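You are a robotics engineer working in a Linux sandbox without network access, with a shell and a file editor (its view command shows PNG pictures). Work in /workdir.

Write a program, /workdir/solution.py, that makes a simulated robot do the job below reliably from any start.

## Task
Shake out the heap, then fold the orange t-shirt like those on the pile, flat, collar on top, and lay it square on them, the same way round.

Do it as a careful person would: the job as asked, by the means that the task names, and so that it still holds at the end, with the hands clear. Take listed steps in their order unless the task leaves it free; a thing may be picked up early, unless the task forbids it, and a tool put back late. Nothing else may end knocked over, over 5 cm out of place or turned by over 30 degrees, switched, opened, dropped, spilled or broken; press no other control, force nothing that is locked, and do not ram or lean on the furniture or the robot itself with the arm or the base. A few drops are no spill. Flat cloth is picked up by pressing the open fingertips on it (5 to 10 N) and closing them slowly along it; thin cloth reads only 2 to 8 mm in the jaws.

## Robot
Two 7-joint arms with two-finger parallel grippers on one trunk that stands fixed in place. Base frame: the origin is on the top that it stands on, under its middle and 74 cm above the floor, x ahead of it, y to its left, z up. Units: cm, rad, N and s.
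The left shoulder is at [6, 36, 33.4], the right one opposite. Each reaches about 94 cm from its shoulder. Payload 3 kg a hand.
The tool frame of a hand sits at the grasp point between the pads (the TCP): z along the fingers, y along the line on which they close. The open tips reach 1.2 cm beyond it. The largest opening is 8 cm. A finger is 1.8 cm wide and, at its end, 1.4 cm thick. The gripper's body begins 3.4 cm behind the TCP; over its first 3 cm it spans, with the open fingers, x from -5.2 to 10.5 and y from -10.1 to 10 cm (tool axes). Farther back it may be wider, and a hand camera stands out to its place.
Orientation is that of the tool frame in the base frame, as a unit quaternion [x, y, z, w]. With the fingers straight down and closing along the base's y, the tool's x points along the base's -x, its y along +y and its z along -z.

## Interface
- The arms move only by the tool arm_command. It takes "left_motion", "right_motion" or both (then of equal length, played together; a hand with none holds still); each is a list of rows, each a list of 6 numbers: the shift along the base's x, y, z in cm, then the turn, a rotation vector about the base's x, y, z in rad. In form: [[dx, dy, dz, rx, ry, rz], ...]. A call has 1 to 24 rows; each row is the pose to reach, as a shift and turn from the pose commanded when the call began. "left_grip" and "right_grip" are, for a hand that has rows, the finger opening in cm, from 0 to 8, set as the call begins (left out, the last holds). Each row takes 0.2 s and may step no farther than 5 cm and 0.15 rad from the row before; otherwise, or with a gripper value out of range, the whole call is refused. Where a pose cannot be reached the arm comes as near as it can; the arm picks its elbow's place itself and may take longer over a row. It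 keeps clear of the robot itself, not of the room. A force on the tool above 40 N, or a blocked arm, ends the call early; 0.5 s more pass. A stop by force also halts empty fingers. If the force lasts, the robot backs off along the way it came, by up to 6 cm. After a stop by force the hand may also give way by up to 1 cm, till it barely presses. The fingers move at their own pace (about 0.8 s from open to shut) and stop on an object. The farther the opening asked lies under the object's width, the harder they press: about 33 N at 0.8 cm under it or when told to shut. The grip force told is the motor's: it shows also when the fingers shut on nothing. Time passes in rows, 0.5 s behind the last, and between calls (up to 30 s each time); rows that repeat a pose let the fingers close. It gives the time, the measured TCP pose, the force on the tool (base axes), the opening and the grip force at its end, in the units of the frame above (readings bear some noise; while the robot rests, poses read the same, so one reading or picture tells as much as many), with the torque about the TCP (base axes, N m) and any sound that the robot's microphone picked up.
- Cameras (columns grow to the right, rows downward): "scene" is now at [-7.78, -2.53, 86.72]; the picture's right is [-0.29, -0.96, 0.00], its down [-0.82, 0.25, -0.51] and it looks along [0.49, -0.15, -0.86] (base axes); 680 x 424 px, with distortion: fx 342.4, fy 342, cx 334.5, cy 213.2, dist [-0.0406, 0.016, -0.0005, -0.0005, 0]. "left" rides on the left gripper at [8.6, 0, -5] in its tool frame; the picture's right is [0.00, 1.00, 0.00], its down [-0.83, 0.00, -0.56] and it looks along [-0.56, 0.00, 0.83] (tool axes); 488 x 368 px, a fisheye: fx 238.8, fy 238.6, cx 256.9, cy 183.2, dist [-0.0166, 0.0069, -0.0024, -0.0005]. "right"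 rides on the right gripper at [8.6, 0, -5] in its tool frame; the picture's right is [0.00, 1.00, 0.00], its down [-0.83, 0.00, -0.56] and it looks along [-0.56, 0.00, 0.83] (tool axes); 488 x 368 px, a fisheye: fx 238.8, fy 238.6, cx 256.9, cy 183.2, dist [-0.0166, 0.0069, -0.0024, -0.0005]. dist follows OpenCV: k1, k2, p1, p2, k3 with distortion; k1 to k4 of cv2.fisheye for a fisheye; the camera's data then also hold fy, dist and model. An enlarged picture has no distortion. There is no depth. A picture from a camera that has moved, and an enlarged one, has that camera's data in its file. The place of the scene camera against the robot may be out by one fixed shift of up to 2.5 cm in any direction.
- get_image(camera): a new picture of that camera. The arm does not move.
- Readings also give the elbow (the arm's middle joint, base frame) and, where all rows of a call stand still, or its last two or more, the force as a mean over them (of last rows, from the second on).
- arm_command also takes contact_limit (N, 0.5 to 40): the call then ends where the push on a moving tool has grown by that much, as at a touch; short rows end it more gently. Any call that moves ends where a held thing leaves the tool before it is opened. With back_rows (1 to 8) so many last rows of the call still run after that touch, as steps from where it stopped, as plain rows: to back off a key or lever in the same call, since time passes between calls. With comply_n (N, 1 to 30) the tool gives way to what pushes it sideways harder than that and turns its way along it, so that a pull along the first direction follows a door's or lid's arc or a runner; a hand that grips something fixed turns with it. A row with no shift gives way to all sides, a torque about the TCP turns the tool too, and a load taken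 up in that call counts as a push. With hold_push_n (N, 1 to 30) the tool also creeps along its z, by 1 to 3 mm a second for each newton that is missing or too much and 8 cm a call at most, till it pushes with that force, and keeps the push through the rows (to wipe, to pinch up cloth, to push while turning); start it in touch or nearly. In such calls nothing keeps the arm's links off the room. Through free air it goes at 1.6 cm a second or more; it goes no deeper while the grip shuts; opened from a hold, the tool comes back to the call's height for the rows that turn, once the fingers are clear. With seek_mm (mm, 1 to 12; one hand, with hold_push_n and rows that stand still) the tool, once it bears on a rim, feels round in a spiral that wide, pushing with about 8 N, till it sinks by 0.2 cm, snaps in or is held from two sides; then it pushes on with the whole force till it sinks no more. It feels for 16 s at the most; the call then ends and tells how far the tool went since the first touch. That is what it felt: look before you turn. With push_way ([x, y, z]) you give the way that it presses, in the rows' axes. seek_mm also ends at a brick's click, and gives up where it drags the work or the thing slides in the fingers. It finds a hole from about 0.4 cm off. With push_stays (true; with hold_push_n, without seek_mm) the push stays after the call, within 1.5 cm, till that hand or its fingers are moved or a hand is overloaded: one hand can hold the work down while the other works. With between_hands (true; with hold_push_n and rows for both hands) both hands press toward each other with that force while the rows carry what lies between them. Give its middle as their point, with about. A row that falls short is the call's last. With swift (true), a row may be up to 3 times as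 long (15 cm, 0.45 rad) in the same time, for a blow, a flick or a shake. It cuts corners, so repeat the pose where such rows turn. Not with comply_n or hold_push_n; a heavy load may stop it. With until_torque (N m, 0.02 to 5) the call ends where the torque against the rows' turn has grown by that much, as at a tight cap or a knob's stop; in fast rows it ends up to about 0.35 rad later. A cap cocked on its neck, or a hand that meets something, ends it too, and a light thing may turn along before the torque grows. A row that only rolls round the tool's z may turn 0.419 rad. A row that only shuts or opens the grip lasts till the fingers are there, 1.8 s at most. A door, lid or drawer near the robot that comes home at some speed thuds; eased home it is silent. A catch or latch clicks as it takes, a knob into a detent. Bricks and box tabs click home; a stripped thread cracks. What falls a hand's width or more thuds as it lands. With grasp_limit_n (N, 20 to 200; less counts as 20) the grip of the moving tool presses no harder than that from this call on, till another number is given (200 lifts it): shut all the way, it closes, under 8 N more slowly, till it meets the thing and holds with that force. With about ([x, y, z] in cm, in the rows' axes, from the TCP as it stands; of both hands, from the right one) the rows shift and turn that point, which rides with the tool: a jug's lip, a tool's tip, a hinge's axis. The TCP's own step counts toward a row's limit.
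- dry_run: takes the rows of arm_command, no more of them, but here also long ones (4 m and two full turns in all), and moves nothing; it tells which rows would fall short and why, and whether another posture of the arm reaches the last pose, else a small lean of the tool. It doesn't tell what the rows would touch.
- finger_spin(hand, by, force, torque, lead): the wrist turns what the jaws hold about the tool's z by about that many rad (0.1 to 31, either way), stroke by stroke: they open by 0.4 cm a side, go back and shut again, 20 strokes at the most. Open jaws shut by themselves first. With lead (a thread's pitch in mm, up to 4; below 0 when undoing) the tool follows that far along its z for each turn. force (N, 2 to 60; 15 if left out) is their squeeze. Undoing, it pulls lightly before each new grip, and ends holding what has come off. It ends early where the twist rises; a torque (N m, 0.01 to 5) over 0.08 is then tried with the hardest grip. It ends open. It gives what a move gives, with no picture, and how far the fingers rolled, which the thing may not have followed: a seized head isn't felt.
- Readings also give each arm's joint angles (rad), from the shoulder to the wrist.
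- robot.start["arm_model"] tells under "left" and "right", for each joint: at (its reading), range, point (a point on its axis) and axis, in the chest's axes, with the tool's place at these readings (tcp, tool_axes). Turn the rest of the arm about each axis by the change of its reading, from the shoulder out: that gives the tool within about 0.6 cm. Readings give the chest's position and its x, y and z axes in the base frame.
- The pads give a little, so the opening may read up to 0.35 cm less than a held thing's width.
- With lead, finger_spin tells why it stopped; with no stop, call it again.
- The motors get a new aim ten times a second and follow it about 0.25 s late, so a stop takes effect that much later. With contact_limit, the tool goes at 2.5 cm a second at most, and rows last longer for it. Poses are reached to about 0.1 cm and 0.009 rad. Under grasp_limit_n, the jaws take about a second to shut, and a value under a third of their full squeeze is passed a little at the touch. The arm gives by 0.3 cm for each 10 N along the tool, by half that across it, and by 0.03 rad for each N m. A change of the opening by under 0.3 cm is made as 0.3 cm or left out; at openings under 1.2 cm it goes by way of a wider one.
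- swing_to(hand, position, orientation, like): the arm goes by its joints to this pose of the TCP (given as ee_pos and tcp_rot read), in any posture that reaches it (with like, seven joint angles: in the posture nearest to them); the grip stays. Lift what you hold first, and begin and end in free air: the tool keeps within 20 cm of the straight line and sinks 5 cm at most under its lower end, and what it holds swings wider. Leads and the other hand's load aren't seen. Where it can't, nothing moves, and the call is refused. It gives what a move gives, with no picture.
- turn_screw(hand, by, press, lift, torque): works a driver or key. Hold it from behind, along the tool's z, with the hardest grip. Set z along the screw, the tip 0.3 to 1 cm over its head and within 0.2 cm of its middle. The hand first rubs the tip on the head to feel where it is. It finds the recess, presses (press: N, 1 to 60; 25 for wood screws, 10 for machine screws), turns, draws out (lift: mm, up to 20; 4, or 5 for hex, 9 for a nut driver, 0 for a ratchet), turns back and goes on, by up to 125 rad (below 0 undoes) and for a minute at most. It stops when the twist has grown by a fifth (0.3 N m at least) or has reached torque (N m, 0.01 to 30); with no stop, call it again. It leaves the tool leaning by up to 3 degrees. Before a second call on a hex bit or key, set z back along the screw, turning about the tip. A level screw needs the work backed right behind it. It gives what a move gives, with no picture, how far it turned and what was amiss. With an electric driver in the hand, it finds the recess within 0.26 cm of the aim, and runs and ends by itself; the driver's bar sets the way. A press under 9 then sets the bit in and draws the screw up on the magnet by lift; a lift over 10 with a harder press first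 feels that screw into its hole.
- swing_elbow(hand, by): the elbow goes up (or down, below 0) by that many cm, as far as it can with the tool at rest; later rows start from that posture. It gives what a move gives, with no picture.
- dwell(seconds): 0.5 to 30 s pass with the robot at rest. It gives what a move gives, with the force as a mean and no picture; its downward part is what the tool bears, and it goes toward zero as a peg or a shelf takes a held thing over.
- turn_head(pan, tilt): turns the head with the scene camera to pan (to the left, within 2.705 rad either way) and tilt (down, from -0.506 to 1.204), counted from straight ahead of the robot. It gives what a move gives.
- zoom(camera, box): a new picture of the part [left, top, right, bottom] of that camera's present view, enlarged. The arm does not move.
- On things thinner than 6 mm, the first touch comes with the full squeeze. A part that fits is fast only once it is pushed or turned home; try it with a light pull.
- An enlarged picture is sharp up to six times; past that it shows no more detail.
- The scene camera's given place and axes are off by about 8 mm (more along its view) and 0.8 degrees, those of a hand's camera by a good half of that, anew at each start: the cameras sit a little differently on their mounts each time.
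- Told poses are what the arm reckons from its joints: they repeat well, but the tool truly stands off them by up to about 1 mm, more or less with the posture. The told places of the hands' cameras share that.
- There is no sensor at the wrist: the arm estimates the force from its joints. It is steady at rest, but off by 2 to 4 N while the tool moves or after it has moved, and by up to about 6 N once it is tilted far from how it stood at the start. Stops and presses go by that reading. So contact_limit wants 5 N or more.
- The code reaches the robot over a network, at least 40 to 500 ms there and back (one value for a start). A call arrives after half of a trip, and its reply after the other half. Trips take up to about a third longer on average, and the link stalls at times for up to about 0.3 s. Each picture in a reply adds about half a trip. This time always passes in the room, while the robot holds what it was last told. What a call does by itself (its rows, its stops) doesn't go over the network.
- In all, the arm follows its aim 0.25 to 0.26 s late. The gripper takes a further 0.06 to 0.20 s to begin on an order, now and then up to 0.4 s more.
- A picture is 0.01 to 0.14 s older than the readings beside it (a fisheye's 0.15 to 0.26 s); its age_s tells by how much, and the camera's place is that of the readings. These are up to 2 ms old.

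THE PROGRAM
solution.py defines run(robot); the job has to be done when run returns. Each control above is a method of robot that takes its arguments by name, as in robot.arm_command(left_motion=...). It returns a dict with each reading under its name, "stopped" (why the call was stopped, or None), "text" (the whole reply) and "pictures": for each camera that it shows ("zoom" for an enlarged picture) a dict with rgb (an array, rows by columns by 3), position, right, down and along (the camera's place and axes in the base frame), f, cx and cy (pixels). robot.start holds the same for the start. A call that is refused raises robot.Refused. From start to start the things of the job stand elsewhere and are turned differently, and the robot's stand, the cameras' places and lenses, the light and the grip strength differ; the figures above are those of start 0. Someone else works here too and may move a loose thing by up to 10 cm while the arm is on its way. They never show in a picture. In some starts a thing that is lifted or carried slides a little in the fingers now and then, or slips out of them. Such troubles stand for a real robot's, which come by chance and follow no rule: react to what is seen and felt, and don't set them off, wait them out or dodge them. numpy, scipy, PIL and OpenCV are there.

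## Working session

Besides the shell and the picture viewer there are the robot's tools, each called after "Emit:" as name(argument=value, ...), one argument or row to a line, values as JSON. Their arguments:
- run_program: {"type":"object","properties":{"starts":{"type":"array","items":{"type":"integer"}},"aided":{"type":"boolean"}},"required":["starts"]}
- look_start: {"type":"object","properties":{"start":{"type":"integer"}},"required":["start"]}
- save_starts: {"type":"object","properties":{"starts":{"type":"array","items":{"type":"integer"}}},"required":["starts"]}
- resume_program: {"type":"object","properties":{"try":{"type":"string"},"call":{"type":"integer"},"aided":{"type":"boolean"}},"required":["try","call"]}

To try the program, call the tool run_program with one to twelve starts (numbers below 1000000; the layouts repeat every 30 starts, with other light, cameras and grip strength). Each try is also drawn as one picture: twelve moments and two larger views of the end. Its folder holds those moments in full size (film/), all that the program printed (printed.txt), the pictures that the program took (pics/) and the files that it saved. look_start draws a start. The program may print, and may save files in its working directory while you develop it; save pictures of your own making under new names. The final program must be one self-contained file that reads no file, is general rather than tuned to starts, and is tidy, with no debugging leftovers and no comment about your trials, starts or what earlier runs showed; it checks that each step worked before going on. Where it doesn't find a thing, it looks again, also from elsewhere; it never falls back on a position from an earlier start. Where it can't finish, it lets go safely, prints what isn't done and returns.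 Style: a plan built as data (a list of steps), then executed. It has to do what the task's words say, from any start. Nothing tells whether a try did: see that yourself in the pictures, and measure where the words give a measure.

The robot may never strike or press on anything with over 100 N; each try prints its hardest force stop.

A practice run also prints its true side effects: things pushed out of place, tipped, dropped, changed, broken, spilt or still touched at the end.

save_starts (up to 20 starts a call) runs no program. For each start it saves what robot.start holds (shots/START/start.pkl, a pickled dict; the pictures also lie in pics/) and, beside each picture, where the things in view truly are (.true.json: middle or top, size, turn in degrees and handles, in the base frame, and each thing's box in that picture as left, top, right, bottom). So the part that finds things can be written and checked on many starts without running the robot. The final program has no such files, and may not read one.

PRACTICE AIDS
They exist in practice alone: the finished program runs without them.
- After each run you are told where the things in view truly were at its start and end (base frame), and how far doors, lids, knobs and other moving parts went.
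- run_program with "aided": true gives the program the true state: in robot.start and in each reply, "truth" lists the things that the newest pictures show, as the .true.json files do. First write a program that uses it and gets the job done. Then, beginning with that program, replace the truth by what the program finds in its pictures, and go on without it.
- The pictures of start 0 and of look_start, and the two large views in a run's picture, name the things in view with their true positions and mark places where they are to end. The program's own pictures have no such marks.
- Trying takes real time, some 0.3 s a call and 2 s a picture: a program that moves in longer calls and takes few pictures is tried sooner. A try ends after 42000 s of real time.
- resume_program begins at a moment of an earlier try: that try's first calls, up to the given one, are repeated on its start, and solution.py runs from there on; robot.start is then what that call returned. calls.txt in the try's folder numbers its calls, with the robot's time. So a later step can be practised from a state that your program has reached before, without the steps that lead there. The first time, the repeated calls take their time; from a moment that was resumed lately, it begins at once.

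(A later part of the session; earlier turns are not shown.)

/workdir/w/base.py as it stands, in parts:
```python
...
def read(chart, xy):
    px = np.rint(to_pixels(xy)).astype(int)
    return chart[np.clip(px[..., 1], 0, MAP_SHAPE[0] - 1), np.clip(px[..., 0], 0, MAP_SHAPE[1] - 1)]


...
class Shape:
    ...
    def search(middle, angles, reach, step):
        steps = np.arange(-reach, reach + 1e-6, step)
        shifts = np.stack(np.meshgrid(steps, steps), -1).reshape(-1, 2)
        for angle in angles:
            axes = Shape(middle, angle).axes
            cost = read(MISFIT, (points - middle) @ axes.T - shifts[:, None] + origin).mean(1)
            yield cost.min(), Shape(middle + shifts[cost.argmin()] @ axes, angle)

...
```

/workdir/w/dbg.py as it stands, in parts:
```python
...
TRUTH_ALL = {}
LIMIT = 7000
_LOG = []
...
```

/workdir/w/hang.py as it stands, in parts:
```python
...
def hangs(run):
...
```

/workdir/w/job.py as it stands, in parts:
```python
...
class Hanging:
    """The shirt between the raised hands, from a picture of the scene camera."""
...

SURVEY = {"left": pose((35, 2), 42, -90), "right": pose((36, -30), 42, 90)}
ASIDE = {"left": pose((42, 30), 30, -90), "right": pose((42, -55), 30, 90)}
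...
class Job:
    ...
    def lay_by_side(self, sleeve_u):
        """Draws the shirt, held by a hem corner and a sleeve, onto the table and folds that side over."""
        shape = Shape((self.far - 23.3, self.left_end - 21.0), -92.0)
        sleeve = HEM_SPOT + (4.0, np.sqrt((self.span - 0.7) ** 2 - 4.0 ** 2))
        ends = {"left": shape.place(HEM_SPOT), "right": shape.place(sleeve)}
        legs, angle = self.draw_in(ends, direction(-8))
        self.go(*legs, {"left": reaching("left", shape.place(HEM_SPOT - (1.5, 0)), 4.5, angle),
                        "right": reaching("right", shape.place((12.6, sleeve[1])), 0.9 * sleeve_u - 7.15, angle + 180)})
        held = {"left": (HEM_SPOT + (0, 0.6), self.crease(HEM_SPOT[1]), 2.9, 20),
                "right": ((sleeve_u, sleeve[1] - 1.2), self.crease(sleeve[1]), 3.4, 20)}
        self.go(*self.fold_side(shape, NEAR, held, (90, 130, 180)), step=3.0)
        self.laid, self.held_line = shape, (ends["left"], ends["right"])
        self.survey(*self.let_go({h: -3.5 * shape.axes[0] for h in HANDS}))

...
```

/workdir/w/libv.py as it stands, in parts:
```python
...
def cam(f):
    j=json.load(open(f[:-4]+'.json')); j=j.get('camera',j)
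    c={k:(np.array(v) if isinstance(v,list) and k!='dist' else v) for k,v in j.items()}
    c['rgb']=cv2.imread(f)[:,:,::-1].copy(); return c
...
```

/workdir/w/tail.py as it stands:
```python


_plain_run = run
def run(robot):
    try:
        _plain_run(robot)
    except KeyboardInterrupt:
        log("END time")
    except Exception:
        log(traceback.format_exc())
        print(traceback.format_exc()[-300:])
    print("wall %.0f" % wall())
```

```bash
cd /workdir; grep -h -A4 "^HANG.* left" runs/017_start{6,8,9,2,5}/log.txt | grep "^  t=" | awk '{print}' | sed -e 's/ l (.* r (/ r (/' | cut -c1-120 | head -42; grep -h "OFF" runs/017_*/log.txt | cut -c1-260 | head; cd w; sed -n 1,200p kin.py | head -60
```

```text
  t=125.2 r (20.2 -27.1 12.9) w0.28 F(-1 2 -3) e2 q(0.2 -0.3 0.4 3.0 0.1 1.1 -1.0) 175s  
  t=127.3 r (34.4 -26.9 3.4) w0.28 F(-2 2 -0) e21 q(0.0 0.2 0.2 2.8 0.1 0.5 -1.2) 50s  
  t=128.6 r (34.4 -26.9 3.4) w3.98 F(-2 1 -0) e20 q(0.0 0.2 0.2 2.8 0.1 0.5 -1.2) 34s {'left_grip': 4.0, 'right_grip': 4
  t=130.2 r (37.9 -26.9 12.8) w3.98 F(-1 0 -2) e12 q(0.0 -0.1 0.2 2.7 0.1 0.8 -1.3) 28s  
  t=157.4 r (20.1 -25.6 12.9) w0.28 F(-1 1 -3) e1 q(0.2 -0.4 0.5 3.0 0.2 1.1 -0.9) 163s  
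  t=159.8 r (34.5 -25.6 3.4) w0.28 F(-1 1 -0) e21 q(-0.0 0.2 0.3 2.8 0.1 0.5 -1.2) 75s  
  t=161.2 r (34.5 -25.6 3.4) w3.98 F(-1 0 -0) e21 q(-0.0 0.2 0.3 2.8 0.1 0.5 -1.2) 37s {'left_grip': 4.0, 'right_grip': 
  t=162.5 r (38.0 -25.5 12.7) w3.98 F(-1 -0 -2) e13 q(-0.0 -0.0 0.3 2.7 0.1 0.8 -1.2) 34s  
  t=192.5 r (20.3 -27.0 13.0) w0.28 F(-1 2 -3) e2 q(0.2 -0.4 0.5 3.0 0.2 1.1 -1.0) 160s  
  t=194.7 r (34.4 -26.9 3.3) w0.28 F(-2 1 -1) e21 q(-0.0 0.2 0.3 2.8 0.1 0.5 -1.2) 75s  
  t=196.1 r (34.3 -26.9 3.4) w3.98 F(-2 -0 -1) e21 q(-0.0 0.2 0.3 2.8 0.1 0.5 -1.2) 36s {'left_grip': 4.0, 'right_grip':
  t=197.4 r (37.9 -26.9 12.7) w3.98 F(-2 -0 -1) e12 q(-0.0 -0.1 0.3 2.7 0.1 0.8 -1.3) 25s  
  t=226.6 r (20.2 -25.7 12.9) w0.28 F(-2 2 -2) e1 q(0.2 -0.4 0.5 3.0 0.2 1.1 -0.9) 134s  
  t=228.9 r (34.5 -25.7 3.4) w0.28 F(-2 1 0) e21 q(0.1 0.2 0.2 2.8 0.1 0.5 -1.2) 72s  
  t=230.3 r (34.5 -25.7 3.4) w3.98 F(-2 0 -0) e21 q(0.1 0.2 0.2 2.8 0.1 0.5 -1.2) 33s {'left_grip': 4.0, 'right_grip': 4
  t=231.6 r (38.0 -25.6 12.8) w3.98 F(-0 -0 -1) e12 q(0.0 -0.0 0.2 2.7 0.1 0.8 -1.3) 30s  
  t=261.4 r (20.2 -26.2 12.9) w0.30 F(-1 2 -3) e2 q(0.2 -0.3 0.5 3.0 0.2 1.1 -0.9) 120s  
  t=263.5 r (34.5 -26.2 3.5) w0.30 F(-2 0 -0) e21 q(0.0 0.2 0.2 2.8 0.1 0.5 -1.2) 48s  
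  t=264.9 r (34.5 -26.2 3.5) w4.00 F(-2 -1 -0) e20 q(0.0 0.2 0.2 2.8 0.1 0.5 -1.2) 27s {'left_grip': 4.0, 'right_grip': 
  t=266.2 r (38.0 -26.1 12.8) w4.00 F(-1 -0 -1) e12 q(0.0 -0.0 0.2 2.7 0.1 0.8 -1.3) 16s  
  t=296.0 r (20.3 -26.9 13.0) w0.28 F(-0 2 -3) e1 q(0.2 -0.3 0.5 3.0 0.2 1.1 -1.0) 95s  
  t=298.3 r (34.3 -26.8 3.4) w0.28 F(-2 1 -1) e21 q(0.0 0.2 0.3 2.8 0.1 0.5 -1.2) 40s  
  t=299.6 r (34.3 -26.8 3.4) w3.98 F(-2 -0 0) e21 q(-0.0 0.2 0.3 2.8 0.1 0.5 -1.2) 21s {'left_grip': 4.0, 'right_grip': 
  t=301.0 r (37.8 -26.8 12.7) w3.98 F(-1 -1 -2) e12 q(-0.0 -0.1 0.3 2.7 0.1 0.8 -1.3) 17s  
  t=112.5 r (19.3 -23.6 13.0) w0.29 F(1 2 -3) e-1 q(0.2 -0.4 0.6 3.0 0.3 1.0 -0.9) 111s  
  t=114.5 r (33.1 -23.7 3.4) w0.29 F(-1 1 0) e21 q(-0.0 0.2 0.4 2.8 0.1 0.5 -1.1) 50s  
  t=115.7 r (33.1 -23.7 3.4) w4.00 F(-2 1 1) e20 q(-0.0 0.2 0.4 2.8 0.1 0.5 -1.1) 25s {'left_grip': 4.0, 'right_grip': 4
  t=116.9 r (36.6 -23.6 12.7) w4.00 F(-1 1 -2) e12 q(-0.0 -0.1 0.4 2.7 0.2 0.8 -1.2) 23s  
  t=143.7 r (19.2 -23.9 13.0) w0.23 F(0 2 -3) e0 q(0.2 -0.4 0.6 3.0 0.2 1.1 -0.9) 144s  
  t=145.7 r (33.2 -23.9 3.4) w0.23 F(-2 1 0) e20 q(0.0 0.2 0.3 2.8 0.1 0.5 -1.2) 56s  
  t=146.9 r (33.1 -23.9 3.4) w4.03 F(-1 -1 0) e20 q(0.0 0.2 0.3 2.8 0.1 0.5 -1.2) 27s {'left_grip': 4.0, 'right_grip': 4
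  t=148.1 r (36.6 -23.8 12.7) w4.03 F(-0 -0 -1) e12 q(0.0 -0.1 0.3 2.7 0.2 0.8 -1.2) 24s  
  t=171.0 r (19.3 -22.5 12.9) w0.25 F(1 2 -1) e-3 q(0.1 -0.4 0.8 3.0 0.4 1.0 -0.9) 131s  
  t=173.0 r (33.2 -22.4 3.5) w0.25 F(-1 1 0) e21 q(-0.1 0.2 0.5 2.8 0.0 0.5 -1.1) 64s  
  t=174.2 r (33.1 -22.4 3.5) w3.96 F(-1 0 0) e21 q(-0.1 0.2 0.5 2.8 0.0 0.5 -1.1) 30s {'left_grip': 4.0, 'right_grip': 4
  t=175.5 r (36.6 -22.3 12.8) w3.96 F(-0 0 -1) e12 q(-0.2 -0.1 0.6 2.7 0.2 0.8 -1.2) 16s  
  t=198.1 r (19.3 -24.0 13.0) w0.27 F(1 4 -2) e0 q(0.3 -0.4 0.6 3.0 0.2 1.1 -0.8) 123s  
  t=200.2 r (33.1 -23.8 3.4) w0.27 F(-1 1 0) e20 q(0.1 0.2 0.3 2.8 0.1 0.5 -1.2) 61s  
  t=201.6 r (33.1 -23.8 3.4) w3.98 F(-2 -0 1) e20 q(0.1 0.2 0.3 2.8 0.1 0.5 -1.2) 35s {'left_grip': 4.0, 'right_grip': 4
  t=202.8 r (36.5 -23.8 12.8) w3.98 F(0 1 -2) e12 q(0.0 -0.1 0.3 2.7 0.2 0.8 -1.2) 29s  
  t=225.3 r (19.4 -23.4 13.0) w0.31 F(1 5 -2) e-0 q(0.3 -0.4 0.6 3.0 0.2 1.0 -0.8) 125s  
  t=227.3 r (33.0 -23.4 3.4) w0.31 F(-1 2 0) e20 q(0.0 0.2 0.3 2.8 0.1 0.5 -1.2) 60s  
  OFF {'right': [43.0, 10.0, 56.0, 90.0, 0.0, 0.0]} ['right hand out of reach, approached as far as the arm can: row 2 (row 2: joint 4 at its end (1 is at the shoulder); short by 1.2 cm and 0.0 rad)']
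import numpy as np,pickle
from scipy.spatial.transform import Rotation as Rot
from scipy.optimize import least_squares
M=pickle.load(open('/workdir/shots/0/start.pkl','rb'))['arm_model']
DOWN=Rot.from_quat([0,1,0,0])
def rod(a,t):
    K=np.array([[0,-a[2],a[1]],[a[2],0,-a[0]],[-a[1],a[0],0]]);return np.eye(3)+np.sin(t)*K+(1-np.cos(t))*K@K
def fk(h,q,full=False):
    m=M[h];R=np.eye(3);t=np.array([0,0,33.4]);pts=[];axs=[]
    for i in range(7):
        a=np.array(m['axis'][i]);a/=np.linalg.norm(a);p=np.array(m['point'][i])
        pts.append(R@p+t);axs.append(R@a)
        r=rod(a,q[i]-m['at'][i]); t=t+R@(p-r@p); R=R@r
    P=R@np.array(m['tcp'])+t; Q=R@np.array(m['tool_axes']).T
    return (P,Q,np.array(pts),np.array(axs)) if full else (P,Q)
def ik(h,p,R,q0=None,it=80):
    m=M[h];lo,hi=np.array(m['range']).T
    q=np.array(m['at'] if q0 is None else q0,float);Rm=R.as_matrix()
    for _ in range(it):
        P,Q,pts,axs=fk(h,q,True)
        e=np.r_[p-P,20*Rot.from_matrix(Rm@Q.T).as_rotvec()]
        if np.linalg.norm(e)<.02:break
        J=np.vstack([np.cross(axs,P-pts).T,20*axs.T])
        for _ in range(2):
            dq=J.T@np.linalg.solve(J@J.T+4*np.eye(6),e)
            bad=((q<=lo+.03)&(dq<0))|((q>=hi-.03)&(dq>0)); J[:,bad]=0
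        dq*=min(1,.3/np.abs(dq).max()); q=np.clip(q+dq,lo+.03,hi-.03)
    return q,np.linalg.norm(e)
def pose(yaw,tilt=0):
    # yaw: direction the camera looks toward (deg); tilt: fingers lean that way
    return Rot.from_euler('z',yaw,degrees=True)*Rot.from_euler('y',-tilt,degrees=True)*DOWN
if __name__=='__main__':
    for z in(1,20,45,62):
      for tilt in(-30,-15,0,20,45,70):
        ok=[]
        q=None
        for r in list(range(50,8,-2)):
            q,e=ik('right',np.array([6+r,-36,z]),pose(0,tilt),q)
            if e<.2: ok.append(r)
        q=None
        for r in list(range(50,100,2)):
            q,e=ik('right',np.array([6+r,-36,z]),pose(0,tilt),q)
            if e<.2: ok.append(r)
        print(z,tilt,min(ok),max(ok))
    for h,p in(('left',[40,5,10]),('right',[40,-30,10]),('right',[40,0,10]),('left',[40,-25,10])):
        q=None;o=[]
        for s in(1,-1):
            q=None
            for yaw in range(0,s*300,s*15):
                q,e=ik(h,np.array(p),pose(yaw),q)
                if e>.2 or abs(q[2])>.6:break
            o.append(yaw-s*15)
        print(h,p,o)
```

```bash
cd /workdir/w; sed -i 's/shape = Shape((self.far - 23.3, self.left_end - 21.0), -92.0)/shape = Shape((self.far - 23.0, self.left_end - 21.0), -92.0)/' job.py; sed -i 's/^LIMIT = 7000/LIMIT = 7500/' dbg.py; cat dbg.py base.py job.py tail.py > ../solution.py; cp job.py job_b4.py; cp base.py base_b4.py
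cat > t21.py <<'E'
from hang import *
src=open('job.py').read(); exec(src[:src.index('SURVEY = ')])
show=lambda *a:None; log=lambda *a:None
for n,f,i in hangs('017'):
    h=Hanging(cam(f),i['span'],10.5); T=i['T']
    kind=''.join(c+('l' if p[1]>-13 else 'r') for c,p in zip('HHSSN',T) if p[2]>39.5 and abs(p[1]+13)>i['span']/2-5)
    if h.by_side: print(n,kind,h.shows_front,'%.1f'%h.hem_leftward,end=' | ')
E
python3 t21.py
```

```text
0:16 HlSr True 20.7 | 1:16 HlSr False 3.8 | 2:11 HlSr False 9.7 | 4:16 HlSr False 5.3 | 5:21 HrSl False -9.1 | 5:26 HlSr True 16.9 | 5:31 HlSr False 11.5 | 6:11 HlSr True 4.2 | 6:16 HlSr False 12.3 | 6:21 HlSr True 11.5 | 6:26 HlSr False 10.3 | 6:31 HlSr True 18.1 | 6:36 HlSr False 8.5 | 6:41 HlSr True 18.9 | 7:16 HrSl True -0.1 | 8:11 HlSr False 4.5 | 8:16 HlSr False 12.1 | 8:21 HlSr True 20.2 | 8:26 HlSr False 12.1 | 8:31 HlSr True 18.0 | 8:36 HlSr False 7.7 | 8:41 HlSr True 17.6 | 9:11 HlSr False 5.6 | 9:16 HlSr True 21.5 | 10:21 HrSl False -9.3 | 10:26 HlSr True 2.9 | 10:31 HlSr False 7.0 | 10:36 Hl True 34.5 | 11:11 HlSr True 10.4 | 11:21 HrSl True -17.0 | 11:26 HlSr False 10.5 | 11:31 HlSr True 20.8 | 11:36 HlSr False 8.6 | 
```

Emit:
run_program(
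  starts=[12,13,14,15,16,17,18,19,20,21,22,23],
  aided=true,
)

```text
start 12: the program ran to its end; ended at 363 s after 179 calls; force stops 0; side effects: none; picture: runs/018_start12/film.png
truly, at the start (base frame, cm): orange t-shirt middle [41.3, -18.6, 2.7], its own corners (two of the hem, then the upper outer ends) [[42.0, -17.7, 0.1], [36.6, -20.0, 0.1], [32.9, -21.5, 0.2], [49.8, -15.1, 0.1]], the middle of its top edge [30.9, -16.2, 0.3], 24% lying open
truly, at the end (base frame, cm): orange t-shirt middle [39.2, -6.5, 3.0], its own corners (two of the hem, then the upper outer ends) [[37.8, -8.7, 0.2], [45.3, -14.5, 0.2], [44.7, -11.8, 0.1], [42.0, -6.8, 1.3]], the middle of its top edge [37.9, -7.1, 0.3], 18% lying open
Setback at 'lay it on the pile': it is not square on the pile.
wall 6524

start 13: the program ran to its end; ended at 227 s after 135 calls; force stops 0; side effects: none; picture: runs/018_start13/film.png
truly, at the start (base frame, cm): orange t-shirt middle [40.2, -20.3, 2.8], its own corners (two of the hem, then the upper outer ends) [[43.2, -26.1, 0.2], [47.5, -18.0, 0.2], [47.4, -14.0, 0.1], [37.3, -29.2, 0.1]], the middle of its top edge [34.9, -11.6, 0.2], 21% lying open
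truly, at the end (base frame, cm): orange t-shirt middle [34.7, 33.0, 6.5], its own corners (two of the hem, then the upper outer ends) [[26.4, 27.0, 5.3], [26.7, 36.1, 6.2], [28.0, 37.9, 6.1], [32.1, 36.2, 7.9]], the middle of its top edge [23.1, 31.0, 5.1], 26% lying open
wall 4668

start 14: the program ran to its end; ended at 409 s after 229 calls; force stops 0; side effects: none; picture: runs/018_start14/film.png
truly, at the start (base frame, cm): orange t-shirt middle [39.5, -20.3, 2.8], its own corners (two of the hem, then the upper outer ends) [[38.1, -26.7, 0.2], [46.6, -23.2, 0.2], [49.1, -20.0, 0.1], [31.6, -25.3, 0.1]], the middle of its top edge [40.8, -10.2, 0.2], 20% lying open
truly, at the end (base frame, cm): orange t-shirt middle [40.5, 35.6, 6.4], its own corners (two of the hem, then the upper outer ends) [[31.5, 30.3, 5.1], [32.0, 40.2, 5.4], [35.5, 42.2, 7.4], [40.0, 40.3, 7.6]], the middle of its top edge [29.1, 37.5, 5.1], 28% lying open
wall 7920

start 15: the program ran to its end; ended at 246 s after 147 calls; force stops 0; side effects: none; picture: runs/018_start15/film.png
truly, at the start (base frame, cm): orange t-shirt middle [39.2, -17.7, 2.7], its own corners (two of the hem, then the upper outer ends) [[38.5, -17.0, 0.1], [40.2, -22.6, 0.1], [41.2, -26.4, 0.2], [36.8, -8.9, 0.1]], the middle of its top edge [35.7, -27.8, 0.3], 24% lying open
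truly, at the end (base frame, cm): orange t-shirt middle [37.6, -10.4, 2.9], its own corners (two of the hem, then the upper outer ends) [[41.8, -20.0, 0.1], [41.2, -8.7, 0.1], [37.7, -8.9, 3.2], [34.0, -22.9, 0.2]], the middle of its top edge [34.0, -7.6, 0.2], 23% lying open
Setback at 'lay it on the pile': stopped in row 16 (left hand): the arm was blocked (arm near the other arm); the commanded pose is now the measured one.
wall 4742

start 16: the program ran to its end; ended at 404 s after 187 calls; force stops 0; side effects: none; picture: runs/018_start16/film.png
truly, at the start (base frame, cm): orange t-shirt middle [39.2, -20.2, 2.8], its own corners (two of the hem, then the upper outer ends) [[35.9, -25.8, 0.2], [45.0, -25.2, 0.2], [48.4, -22.9, 0.1], [30.1, -22.5, 0.1]], the middle of its top edge [43.6, -11.0, 0.2], 20% lying open
truly, at the end (base frame, cm): orange t-shirt middle [38.1, -10.9, 0.3], its own corners (two of the hem, then the upper outer ends) [[47.8, 5.7, 1.8], [25.7, -4.8, 1.4], [30.4, -26.8, 2.8], [57.2, -11.8, -7.3]], the middle of its top edge [44.1, -28.7, 0.2], 75% lying open
Setback: stopped in row 2 (left hand): the arm was blocked (arm near the other arm); the commanded pose is now the measured one.
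wall 7838

start 17: the program ran to its end; ended at 423 s after 224 calls; force stops 1, the hardest at 53 N; side effects: none; picture: runs/018_start17/film.png
truly, at the start (base frame, cm): orange t-shirt middle [38.8, -20.6, 2.7], its own corners (two of the hem, then the upper outer ends) [[38.6, -21.7, 0.1], [42.3, -17.2, 0.1], [45.0, -14.2, 0.2], [32.7, -27.6, 0.1]], the middle of its top edge [49.2, -18.1, 0.3], 25% lying open
truly, at the end (base frame, cm): orange t-shirt middle [31.0, 27.0, 6.5], its own corners (two of the hem, then the upper outer ends) [[21.3, 24.6, 5.4], [23.9, 32.0, 5.7], [27.0, 33.0, 7.3], [28.5, 32.7, 7.7]], the middle of its top edge [20.2, 27.7, 5.1], 27% lying open
Setback: stopped in row 2 (left hand): the arm was blocked (arm near the other arm); the commanded pose is now the measured one.
wall 7732

start 18: the program ran to its end; ended at 514 s after 252 calls; force stops 0; side effects: none; picture: runs/018_start18/film.png
truly, at the start (base frame, cm): orange t-shirt middle [38.9, -18.7, 2.8], its own corners (two of the hem, then the upper outer ends) [[33.2, -15.4, 0.2], [34.0, -24.5, 0.2], [36.2, -27.9, 0.1], [36.6, -9.6, 0.1]], the middle of its top edge [48.1, -23.1, 0.2], 20% lying open
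truly, at the end (base frame, cm): orange t-shirt middle [33.8, 33.8, 6.4], its own corners (two of the hem, then the upper outer ends) [[27.5, 27.4, 5.4], [25.0, 37.4, 6.4], [26.4, 38.1, 7.2], [31.7, 36.7, 7.1]], the middle of its top edge [22.5, 31.0, 5.1], 28% lying open
Setback at 'spread the shirt and fold one side in': the shirt does not lie open.
wall 9323

start 19: the program ran to its end; ended at 376 s after 199 calls; force stops 0; side effects: none; picture: runs/018_start19/film.png
truly, at the start (base frame, cm): orange t-shirt middle [40.9, -18.0, 2.7], its own corners (two of the hem, then the upper outer ends) [[41.1, -17.0, 0.1], [37.2, -21.3, 0.1], [34.4, -24.2, 0.2], [47.2, -11.3, 0.1]], the middle of its top edge [30.4, -20.2, 0.3], 24% lying open
truly, at the end (base frame, cm): orange t-shirt middle [35.2, -10.1, 1.3], its own corners (two of the hem, then the upper outer ends) [[20.1, 1.6, 0.1], [20.0, -8.2, 2.6], [37.3, -11.5, 0.1], [51.5, 1.1, 1.3]], the middle of its top edge [48.7, -23.2, 0.5], 48% lying open
Setback at 'spread the shirt and fold one side in': the shirt does not lie open.
Setback: the cloth slipped from the fingers.
wall 7766

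start 20: the program ran to its end; ended at 402 s after 237 calls; force stops 2, the hardest at 49 N; side effects: none; picture: runs/018_start20/film.png
truly, at the start (base frame, cm): orange t-shirt middle [39.1, -18.4, 2.8], its own corners (two of the hem, then the upper outer ends) [[34.6, -13.7, 0.2], [32.7, -22.7, 0.2], [34.0, -26.6, 0.1], [39.4, -9.1, 0.1]], the middle of its top edge [46.7, -25.3, 0.2], 20% lying open
truly, at the end (base frame, cm): orange t-shirt middle [34.5, -11.4, 0.5], its own corners (two of the hem, then the upper outer ends) [[48.7, 9.9, 0.2], [31.4, 11.2, 1.8], [35.5, -19.9, 1.4], [54.4, -23.1, 0.6]], the middle of its top edge [29.7, -30.9, 0.2], 73% lying open
Setback: the cloth slipped from the fingers.
Setback at 'spread the shirt and fold one side in': the shirt does not lie open.
wall 7784

start 21: the program ran to its end; ended at 372 s after 216 calls; force stops 0; side effects: none; picture: runs/018_start21/film.png
truly, at the start (base frame, cm): orange t-shirt middle [40.8, -18.9, 2.8], its own corners (two of the hem, then the upper outer ends) [[46.6, -15.9, 0.2], [38.5, -11.6, 0.2], [34.5, -11.7, 0.1], [49.7, -21.8, 0.1]], the middle of its top edge [32.1, -24.2, 0.2], 21% lying open
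truly, at the end (base frame, cm): orange t-shirt middle [39.0, -11.1, 2.8], its own corners (two of the hem, then the upper outer ends) [[45.7, -12.8, 0.1], [40.1, -10.0, 0.1], [38.3, -8.1, 0.8], [42.4, -23.1, 0.1]], the middle of its top edge [38.4, -11.2, 0.5], 20% lying open
Setback: a grip lies off the table.
Setback at 'spread the shirt and fold one side in': the shirt does not lie open.
Setback at 'lay it on the pile': stopped in row 17 (left hand): the arm was blocked (arm near the other arm); the commanded pose is now the measured one.
wall 6954

start 22: the program ran to its end; ended at 380 s after 196 calls; force stops 0; side effects: none; picture: runs/018_start22/film.png
truly, at the start (base frame, cm): orange t-shirt middle [39.1, -20.1, 2.8], its own corners (two of the hem, then the upper outer ends) [[35.6, -25.7, 0.2], [44.8, -25.3, 0.2], [48.3, -23.2, 0.1], [30.0, -22.1, 0.1]], the middle of its top edge [43.9, -11.2, 0.2], 20% lying open
truly, at the end (base frame, cm): orange t-shirt middle [31.3, -16.5, 1.0], its own corners (two of the hem, then the upper outer ends) [[23.7, 8.0, 0.3], [34.7, -9.5, 0.1], [29.7, -30.3, 3.4], [48.1, -4.2, 0.8]], the middle of its top edge [41.5, -29.1, 0.2], 49% lying open
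Setback at 'spread the shirt and fold one side in': the shirt does not lie open.
Setback at 'shake out the heap': the cloth slipped from the fingers.
wall 7949

start 23: the program ran to its end; ended at 520 s after 285 calls; force stops 1, the hardest at 49 N; side effects: none; picture: runs/018_start23/film.png
truly, at the start (base frame, cm): orange t-shirt middle [40.9, -19.3, 2.8], its own corners (two of the hem, then the upper outer ends) [[47.4, -18.6, 0.2], [41.4, -11.6, 0.2], [37.6, -10.3, 0.1], [48.1, -25.2, 0.1]], the middle of its top edge [30.9, -21.1, 0.2], 21% lying open
truly, at the end (base frame, cm): orange t-shirt middle [39.1, -10.5, 3.0], its own corners (two of the hem, then the upper outer ends) [[39.9, -15.4, 0.2], [41.0, -11.2, 0.2], [40.7, -8.8, 1.8], [35.1, -22.9, 0.1]], the middle of its top edge [36.8, -5.4, 0.2], 21% lying open
Setback: the cloth slipped from the fingers.
Setback at 'spread the shirt and fold one side in': the shirt does not lie open.
Setback: stopped in row 1 (left hand): the arm was blocked (upper arm on something outside); the commanded pose is now the measured one.
Setback: stopped in row 1 (left hand): the arm was blocked; the commanded pose is now the measured one.
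Setback at 'spread the shirt and fold one side in': the shirt does not lie open.
Setback at 'lay it on the pile': stopped in row 1 (left hand): the arm was blocked (arm near the other arm); the commanded pose is now the measured one.
wall 8821
```

```bash
cd /workdir; for s in 12 13 14 15 16 17 18 19 20 21 22 23; do echo "== $s"; grep "^ROUND\|^LAY\|^HANG\|^TROUBLE\|^folded\|^FLAW\|^MEASURE\|^DONE\|^PLACE\|^END\|^TAUT\|STEP shake" runs/018_start$s/log.txt | python3 -c "
import sys,re
o=''
for l in sys.stdin:
    l=l.strip()
    if l.startswith('TAUT'): o+=' sp'+l.split()[1]
    elif l.startswith('HANG'): p=l.split(); o+=' f%s p%s h%s'%(p[2],p[4],p[6])
    elif l.startswith('LAY'): p=l.split(); o+=' '+('FLAT' if p[1]=='False' else 'SIDE' if p[2]=='left' else 'SWAP')+'(%s,%s,%s)'%(p[3],p[5],p[6])
    elif l.startswith('ROUND'): p=l.split(); print(o,'->',p[1],'a',p[3],'m',p[5],'ang',p[9]); o=''
    elif l.startswith('folded'):
        m=re.search(r'face_down (\S+).*cover (\S+) off \[(.*?)\] (.*)',l); off=[float(x) for x in m.group(3).split()]; print('       ',m.group(1),m.group(2),off[::2],m.group(4).replace(chr(39),''))
    else: print(o,l[:110]); o=''
"; done
```

```text
== 12
 STEP shake out the heap
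 sp41.7 f29.7 p0 h0.0 FLAT(None,22.3,back) -> t=72 a 0.69 m 97 ang 185
 sp33.7 f35.1 p35 h-4.0 SWAP(None,22.3,front) -> t=110 a 0.48 m 49 ang 198
 sp34.8 f32.9 p0 h7.0 SIDE(left,22.3,back) -> t=156 a 0.75 m 94 ang -89
        False 1.00 [-0.9, -0.5, -0.5, -0.3, -0.1, 0.1] {hem: 0.3, sleeve: 0.7, shoulder: 0.6}
 sp33.3 f38.1 p35 h12.8 SIDE(left,20.3,front) -> t=192 a 0.76 m 102 ang -94
        True 1.00 [-0.2, -0.2, -0.3, -0.7, -1.3, -2.0] {hem: 0.3, sleeve: 0.6, shoulder: 0.7}
 MEASURE strip [ 42.8 -10.6] -92 15.9 x 43.0 fill 1.00 jut [0.4 1. ]
 FLAW it measures 15.9 by 43.0 cm
 MEASURE packet [ 42.5 -18.9] -87 16.1 x 22.0 fill 1.00 jut [0.6 0.9]
 PLACE -1.0 45
 DONE print shift [ 0.2 -3.1] overhang [1.5 1.7] turn -0
 TROUBLE it is not square on the pile
== 13
 STEP shake out the heap
 sp37.5 f26.9 p1 h0.0 FLAT(None,22.3,back) -> t=63 a 0.50 m 55 ang 98
 sp32.1 f39.9 p17 h8.9 SIDE(None,22.3,back) -> t=96 a 0.76 m 96 ang -92
        False 1.00 [-0.1, 0.0, -0.2, -0.5, -0.8, -0.8] {hem: 0.5, sleeve: 0.2, shoulder: 0.2}
 sp34.8 f39.4 p52 h15.1 SIDE(left,20.5,front) -> t=124 a 0.79 m 99 ang -93
        True 0.99 [0.7, 0.7, 0.5, -0.0, -0.8, -1.2] {hem: 0.3, sleeve: 0.1, shoulder: 0.8}
 MEASURE strip [ 42.6 -11.2] -91 16.2 x 43.5 fill 1.00 jut [0.4 1.2]
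 FLAW it measures 16.2 by 43.5 cm
 MEASURE packet [ 42.1 -19.3] -88 16.0 x 22.2 fill 1.01 jut [0.4 0.9]
 FLAW it measures 16.0 by 22.2 cm
 PLACE -1.0 45
 DONE print shift [ 0.2 -0.9] overhang [0.3 1.4] turn 2
== 14
 STEP shake out the heap
 sp42.6 f18.3 p11 h0.0 FLAT(None,22.3,back) -> t=75 a 0.39 m 46 ang 97
 sp46.5 f17.6 p1 h0.0 FLAT(None,22.3,back) -> t=109 a 0.51 m 66 ang 0
 sp26.0 f42.7 p29 h0.0 FLAT(None,22.3,front) -> t=138 a 0.68 m 63 ang 4
 sp29.3 f32.3 p16 h-5.4 SWAP(None,22.3,back) -> t=170 a 0.44 m 61 ang 273
 sp36.0 f27.0 p0 h0.0 FLAT(left,22.3,back) -> t=206 a 0.80 m 89 ang 199
 sp32.3 f36.9 p43 h13.0 SIDE(left,22.3,front) -> t=238 a 0.72 m 89 ang -98
        True 0.99 [0.1, -0.2, -0.7, -1.7, -1.8, -2.4] {hem: 1.0, sleeve: 0.4, shoulder: 0.2}
 sp34.1 f36.3 p0 h8.8 SIDE(left,20.6,back) -> t=266 a 0.78 m 96 ang -92
        False 1.00 [0.5, 0.7, 0.5, 0.3, 0.7, 0.8] {hem: 0.2, sleeve: 0.8, shoulder: 0.6}
 sp34.4 f35.0 p30 h13.9 SIDE(left,19.5,front) -> t=294 a 0.77 m 101 ang -95
        True 1.00 [0.8, 1.0, 0.5, -0.3, -0.6, -1.4] {hem: 0.4, sleeve: 0.1, shoulder: 0.3}
 MEASURE strip [ 42.9 -11.2] -93 16.7 x 42.2 fill 1.00 jut [0.6 1.1]
 MEASURE packet [ 42.4 -18.7] -89 17.6 x 21.5 fill 1.00 jut [0.2 1.3]
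 PLACE -1.0 45
 DONE print shift [-0.5 -1.3] overhang [1.2 1. ] turn -1
== 15
 STEP shake out the heap
 sp39.4 f22.2 p3 h0.0 FLAT(None,22.3,back) -> t=61 a 0.68 m 70 ang 194
 sp29.0 f39.3 p33 h23.4 SIDE(None,22.3,front) -> t=92 a 0.73 m 84 ang -91
        True 0.98 [0.1, 0.0, -0.2, -0.8, 0.2, -3.8] {hem: 0.8, sleeve: 0.5, shoulder: 1.3}
 sp35.0 f38.6 p0 h8.6 SIDE(left,20.2,back) -> t=121 a 0.78 m 103 ang -94
        False 1.00 [0.1, 0.2, 0.1, -0.2, -0.9, -1.3] {hem: 0.1, sleeve: 0.1, shoulder: 0.6}
 sp34.4 f39.9 p34 h13.4 SIDE(left,20.9,front) -> t=150 a 0.80 m 103 ang -93
        True 1.00 [-0.0, 0.3, 0.3, -0.2, -0.6, -0.8] {hem: 0.2, sleeve: 0.1, shoulder: 0.9}
 MEASURE strip [ 42.8 -10.7] -92 16.9 x 43.5 fill 1.00 jut [0.4 1.1]
 MEASURE packet [ 42.7 -18.8] -89 17.1 x 22.0 fill 1.01 jut [0.3 1. ]
 TROUBLE stopped in row 16 (left hand): the arm was blocked (arm near the other arm); the commanded pose is now
== 16
 STEP shake out the heap
 sp35.8 f17.4 p0 h0.0 FLAT(None,22.3,back) -> t=77 a 0.39 m 56 ang 165
 sp28.7 f42.5 p6 h2.3 SIDE(None,22.3,back) -> t=124 a 0.69 m 52 ang -87
        False 0.80 [7.2, 7.3, 7.0, 6.5, 4.9, -8.4] {hem: 5.1, sleeve: 4.8}
 sp24.8 f35.2 p1 h0.0 FLAT(None,22.3,back) -> t=175 a 0.69 m 70 ang 85
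 TROUBLE stopped in row 2 (left hand): the arm was blocked (arm near the other arm); the commanded pose is now 
 -> t=194 a 0.69 m 70 ang 83
 sp27.2 f39.8 p0 h-4.1 SWAP(None,22.3,back) -> t=239 a 0.47 m 54 ang 82
 sp27.3 f40.2 p30 h11.6 SIDE(left,22.3,front) -> t=290 a 0.59 m 52 ang -86
        True 0.71 [2.1, 2.3, 1.6, 4.6, 6.2, -9.1] {hem: 0.3, sleeve: 3.8}
 sp29.2 f44.6 p0 h10.0 SIDE(None,22.3,back) -> t=332 a 0.73 m 60 ang -89
        False 0.84 [6.6, 6.8, 6.8, 6.5, 6.0, -9.1] {hem: 1.6, sleeve: 3.9}
 sp27.2 f41.3 p39 h14.9 SIDE(left,18.9,front) -> t=369 a 0.65 m 65 ang -93
        True 0.86 [-8.3, 0.3, 0.3, 0.1, -0.4, -1.2] {hem: 6.6, sleeve: 0.3, shoulder: 0.1}
 sp26.3 f45.5 p0 h0.0 FLAT(left,20.7,back) -> t=402 a 0.76 m 59 ang 291
 END time
== 17
 STEP shake out the heap
 sp46.8 f6.2 p0 h0.0 FLAT(None,22.3,back) -> t=79 a 0.39 m 54 ang 12
 sp31.7 f32.4 p8 h-0.4 SWAP(None,22.3,back) -> t=113 a 0.52 m 54 ang 237
 sp32.1 f29.2 p17 h0.0 FLAT(left,22.3,back) -> t=153 a 0.80 m 63 ang 167
 TROUBLE stopped in row 2 (left hand): the arm was blocked (arm near the other arm); the commanded pose is now 
 -> t=172 a 0.80 m 64 ang 168
 sp32.9 f27.4 p4 h0.0 FLAT(None,22.3,back) -> t=206 a 0.81 m 55 ang 172
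 sp28.8 f28.9 p6 h0.0 FLAT(None,22.3,back) -> t=242 a 0.82 m 85 ang 218
 sp30.9 f34.6 p1 h7.6 SIDE(left,18.8,back) -> t=275 a 0.75 m 82 ang -89
        False 1.00 [-2.7, -1.2, -0.5, -0.0, -0.1, -0.1] {hem: 0.2, sleeve: 0.4, shoulder: 0.3}
 sp35.2 f32.7 p34 h17.9 SIDE(left,20.9,front) -> t=308 a 0.78 m 95 ang -95
        True 0.99 [0.4, 0.4, 0.2, -0.6, -1.4, -1.9] {hem: 0.1, sleeve: 0.5, shoulder: 1.0}
 MEASURE strip [ 43.3 -14.3] -92 16.1 x 44.0 fill 1.00 jut [0.4 1.1]
 MEASURE packet [ 43.  -18.6] -90 16.2 x 22.6 fill 1.00 jut [0.3 0.9]
 PLACE -1.0 45
 DONE print shift [ 0.4 -0.7] overhang [1.2 0.9] turn -1
== 18
 STEP shake out the heap
 sp42.1 f10.0 p0 h0.0 FLAT(None,22.3,back) -> t=68 a 0.33 m 38 ang 102
 sp34.0 f30.1 p32 h0.0 FLAT(None,22.3,front) -> t=106 a 0.62 m 55 ang 107
 sp35.7 f19.6 p30 h0.0 FLAT(None,22.3,front) -> t=148 a 0.64 m 54 ang 60
 sp45.5 f18.8 p0 h0.0 FLAT(None,22.3,back) -> t=198 a 0.55 m 62 ang 46
 TROUBLE the shirt does not lie open
 STEP shake out the heap
 sp42.6 f30.3 p0 h0.0 FLAT(None,22.3,back) -> t=270 a 0.72 m 102 ang 187
 sp33.8 f37.5 p27 h-10.6 SWAP(None,22.3,front) -> t=310 a 0.51 m 51 ang 141
 sp33.7 f35.3 p0 h7.1 SIDE(left,22.3,back) -> t=357 a 0.74 m 93 ang -90
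        False 1.00 [-0.6, -0.5, -0.4, -0.6, -0.7, -1.9] {hem: 0.2, sleeve: 0.8, shoulder: 0.7}
 sp33.5 f40.0 p38 h13.9 SIDE(left,19.9,front) -> t=390 a 0.79 m 100 ang -94
        True 1.00 [1.0, 1.2, 1.1, 0.7, 0.0, -1.3] {hem: 0.2, sleeve: 0.1, shoulder: 0.5}
 MEASURE strip [ 42.  -10.4] -93 16.7 x 42.8 fill 1.01 jut [0.5 1.3]
 MEASURE packet [ 41.9 -18.1] -87 17.3 x 21.5 fill 1.01 jut [0.2 0.9]
 PLACE -1.0 45
 DONE print shift [-0.7 -1.7] overhang [1.  1.4] turn 1
== 19
 STEP shake out the heap
 sp42.1 f25.7 p64 h0.0 FLAT(None,22.3,front) -> t=64 a 0.51 m 60 ang 329
 sp31.1 f36.4 p1 h12.9 SIDE(None,22.3,back) -> t=102 a 0.67 m 59 ang -80
        False 0.83 [-2.6, -0.5, 0.3, 0.8, 2.0, 2.7] {sleeve: 0.8, shoulder: 1.9}
 sp40.3 f25.1 p37 h0.0 FLAT(None,22.3,front) -> t=130 a 0.59 m 75 ang 343
 sp44.2 f22.7 p0 h0.0 FLAT(None,22.3,back) -> t=162 a 0.57 m 75 ang 285
 TROUBLE the shirt does not lie open
 STEP shake out the heap
 sp51.6 f23.2 p1 h0.0 FLAT(None,22.3,back) -> t=231 a 0.68 m 80 ang 44
 sp29.7 f41.5 p29 h-12.5 SWAP(right,22.0,front) -> t=262 a 0.53 m 55 ang 142
 sp30.7 f34.5 p14 h2.9 SIDE(left,22.0,back) -> t=310 a 0.77 m 82 ang -88
        False 0.99 [-2.6, 0.2, 1.1, 1.2, 1.8, 2.3] {hem: 1.2, sleeve: 1.1, shoulder: 2.0}
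 TROUBLE the cloth slipped from the fingers
 -> t=341 a 0.30 m 45 ang 161
 sp35.2 f34.3 p50 h-1.9 SWAP(None,22.3,front) -> t=375 a 0.53 m 59 ang 333
 END time
== 20
 STEP shake out the heap
 sp44.1 f18.9 p0 h0.0 FLAT(None,22.3,back) -> t=63 a 0.56 m 68 ang 279
 TROUBLE the cloth slipped from the fingers
 -> t=96 a 0.30 m 45 ang 340
 sp22.0 f39.9 p15 h0.0 FLAT(None,22.3,back) -> t=123 a 0.53 m 54 ang 218
 TROUBLE the shirt does not lie open
 STEP shake out the heap
 sp52.9 f26.0 p46 h0.0 FLAT(None,22.3,front) -> t=181 a 0.62 m 68 ang 338
 sp26.9 f46.3 p1 h0.0 FLAT(left,19.2,back) -> t=210 a 0.73 m 56 ang 98
 sp18.7 f60.9 p32 h0.0 FLAT(None,22.3,front) -> t=240 a 0.81 m 64 ang 89
 sp38.0 f34.7 p3 h-1.0 SWAP(right,22.3,back) -> t=273 a 0.48 m 62 ang 345
 sp38.2 f31.0 p35 h0.0 FLAT(left,22.3,front) -> t=308 a 0.79 m 80 ang 68
 sp32.4 f40.6 p0 h-11.4 SWAP(right,22.3,back) -> t=338 a 0.54 m 46 ang 184
 sp34.8 f34.4 p29 h16.6 SIDE(left,22.3,front) -> t=374 a 0.66 m 83 ang -99
        True 0.93 [-0.3, -1.5, -2.8, -4.5, -7.1, -8.2] {hem: 0.7, sleeve: 0.5, shoulder: 1.4}
 sp35.1 f43.5 p1 h11.1 SIDE(left,21.4,back) -> t=401 a 0.77 m 105 ang -93
        False 1.00 [0.1, 0.1, -0.3, -0.7, -1.5, -1.5] {hem: 0.3, sleeve: 0.1, shoulder: 0.8}
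 END time
== 21
 STEP shake out the heap
 sp42.0 f23.9 p0 h0.0 FLAT(None,22.3,back) -> t=74 a 0.40 m 48 ang 100
 sp35.8 f36.3 p5 h-1.1 SWAP(None,22.3,back) -> t=103 a 0.47 m 51 ang 346
 sp35.8 f28.8 p60 h0.0 FLAT(left,22.3,front) -> t=138 a 0.67 m 52 ang 62
 TROUBLE a grip lies off the table
 -> t=149 a 0.67 m 51 ang 62
 sp32.3 f36.6 p17 h0.9 SIDE(None,22.3,back) -> t=185 a 0.66 m 59 ang -91
        False 0.66 [7.2, 7.2, 6.7, 6.4, 6.3, -9.2] {hem: 5.0, sleeve: 3.9}
 TROUBLE the shirt does not lie open
 STEP shake out the heap
 sp50.7 f14.6 p0 h0.0 FLAT(None,22.3,back) -> t=250 a 0.59 m 87 ang 331
 sp34.2 f35.9 p28 h15.3 SIDE(left,19.3,front) -> t=280 a 0.78 m 93 ang -91
        True 1.00 [0.3, 0.8, 0.8, 0.5, 0.2, 0.2] {hem: 0.9, sleeve: 0.7, shoulder: 1.0}
 MEASURE strip [42.7 -9.1] -92 17.2 x 42.1 fill 1.01 jut [0.5 1.1]
 MEASURE packet [ 41.8 -19. ] -87 17.3 x 22.4 fill 1.01 jut [0.5 0.9]
 TROUBLE stopped in row 17 (left hand): the arm was blocked (arm near the other arm); the commanded pose is now
== 22
 STEP shake out the heap
 sp39.5 f21.7 p2 h0.0 FLAT(None,22.3,back) -> t=70 a 0.47 m 46 ang 251
 sp33.2 f34.2 p2 h-13.9 SWAP(None,22.3,back) -> t=105 a 0.51 m 51 ang 345
 sp32.1 f35.5 p45 h-8.4 SWAP(left,22.3,front) -> t=144 a 0.48 m 48 ang 244
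 sp32.7 f32.9 p0 h8.0 SIDE(left,22.3,back) -> t=186 a 0.63 m 60 ang -89
        False 0.95 [-2.1, -1.9, -2.4, -3.0, -3.0, -4.6] {hem: 0.2, sleeve: 1.2, shoulder: 2.3}
 sp40.1 f3.7 p0 h0.0 FLAT(None,22.3,back) -> t=218 a 0.32 m 36 ang 297
 sp32.1 f31.0 p0 h0.0 FLAT(None,22.3,back) -> t=257 a 0.64 m 88 ang 109
 TROUBLE the shirt does not lie open
 STEP shake out the heap
 TROUBLE the cloth slipped from the fingers
 STEP shake out the heap
 sp40.5 f20.3 p11 h0.0 FLAT(None,22.3,back) -> t=379 a 0.50 m 78 ang 323
 END time
== 23
 STEP shake out the heap
 sp43.8 f18.0 p1 h0.0 FLAT(None,22.3,back) -> t=74 a 0.48 m 44 ang 254
 sp31.6 f18.7 p29 h0.0 FLAT(None,22.3,front) TROUBLE the cloth slipped from the fingers
 -> t=118 a 0.28 m 48 ang 198
 sp32.0 f18.5 p4 h0.0 FLAT(None,22.3,back) -> t=147 a 0.41 m 45 ang 98
 TROUBLE the shirt does not lie open
 STEP shake out the heap
 sp50.0 f21.6 p40 h0.0 FLAT(None,22.3,front) -> t=215 a 0.63 m 84 ang 322
 TROUBLE stopped in row 1 (left hand): the arm was blocked (upper arm on something outside); the commanded pose
 -> t=232 a 0.63 m 84 ang 322
 TROUBLE stopped in row 1 (left hand): the arm was blocked; the commanded pose is now the measured one
 -> t=253 a 0.63 m 82 ang 322
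 TROUBLE the shirt does not lie open
 STEP shake out the heap
 sp44.9 f20.5 p1 h0.0 FLAT(None,22.3,back) -> t=318 a 0.42 m 48 ang 29
 sp35.2 f31.7 p41 h-8.4 SWAP(None,22.3,front) -> t=353 a 0.44 m 45 ang 195
 sp33.3 f34.0 p0 h6.5 SIDE(left,22.3,back) -> t=396 a 0.70 m 79 ang -87
        False 1.00 [-2.5, -1.5, -1.4, -1.2, -1.9, -1.9] {hem: 2.0, sleeve: 0.8, shoulder: 0.6}
 sp35.9 f32.5 p39 h14.3 SIDE(left,19.7,front) -> t=426 a 0.76 m 95 ang -92
        True 1.00 [0.1, 0.5, 0.3, -0.0, -1.0, -1.3] {hem: 0.9, sleeve: 0.5, shoulder: 0.3}
 MEASURE strip [43.7 -9.7] -91 17.4 x 42.3 fill 1.01 jut [0.3 1.1]
 MEASURE packet [ 43.1 -18.3] -88 17.3 x 20.9 fill 1.01 jut [0.5 1.1]
 TROUBLE stopped in row 1 (left hand): the arm was blocked (arm near the other arm); the commanded pose is now 
```

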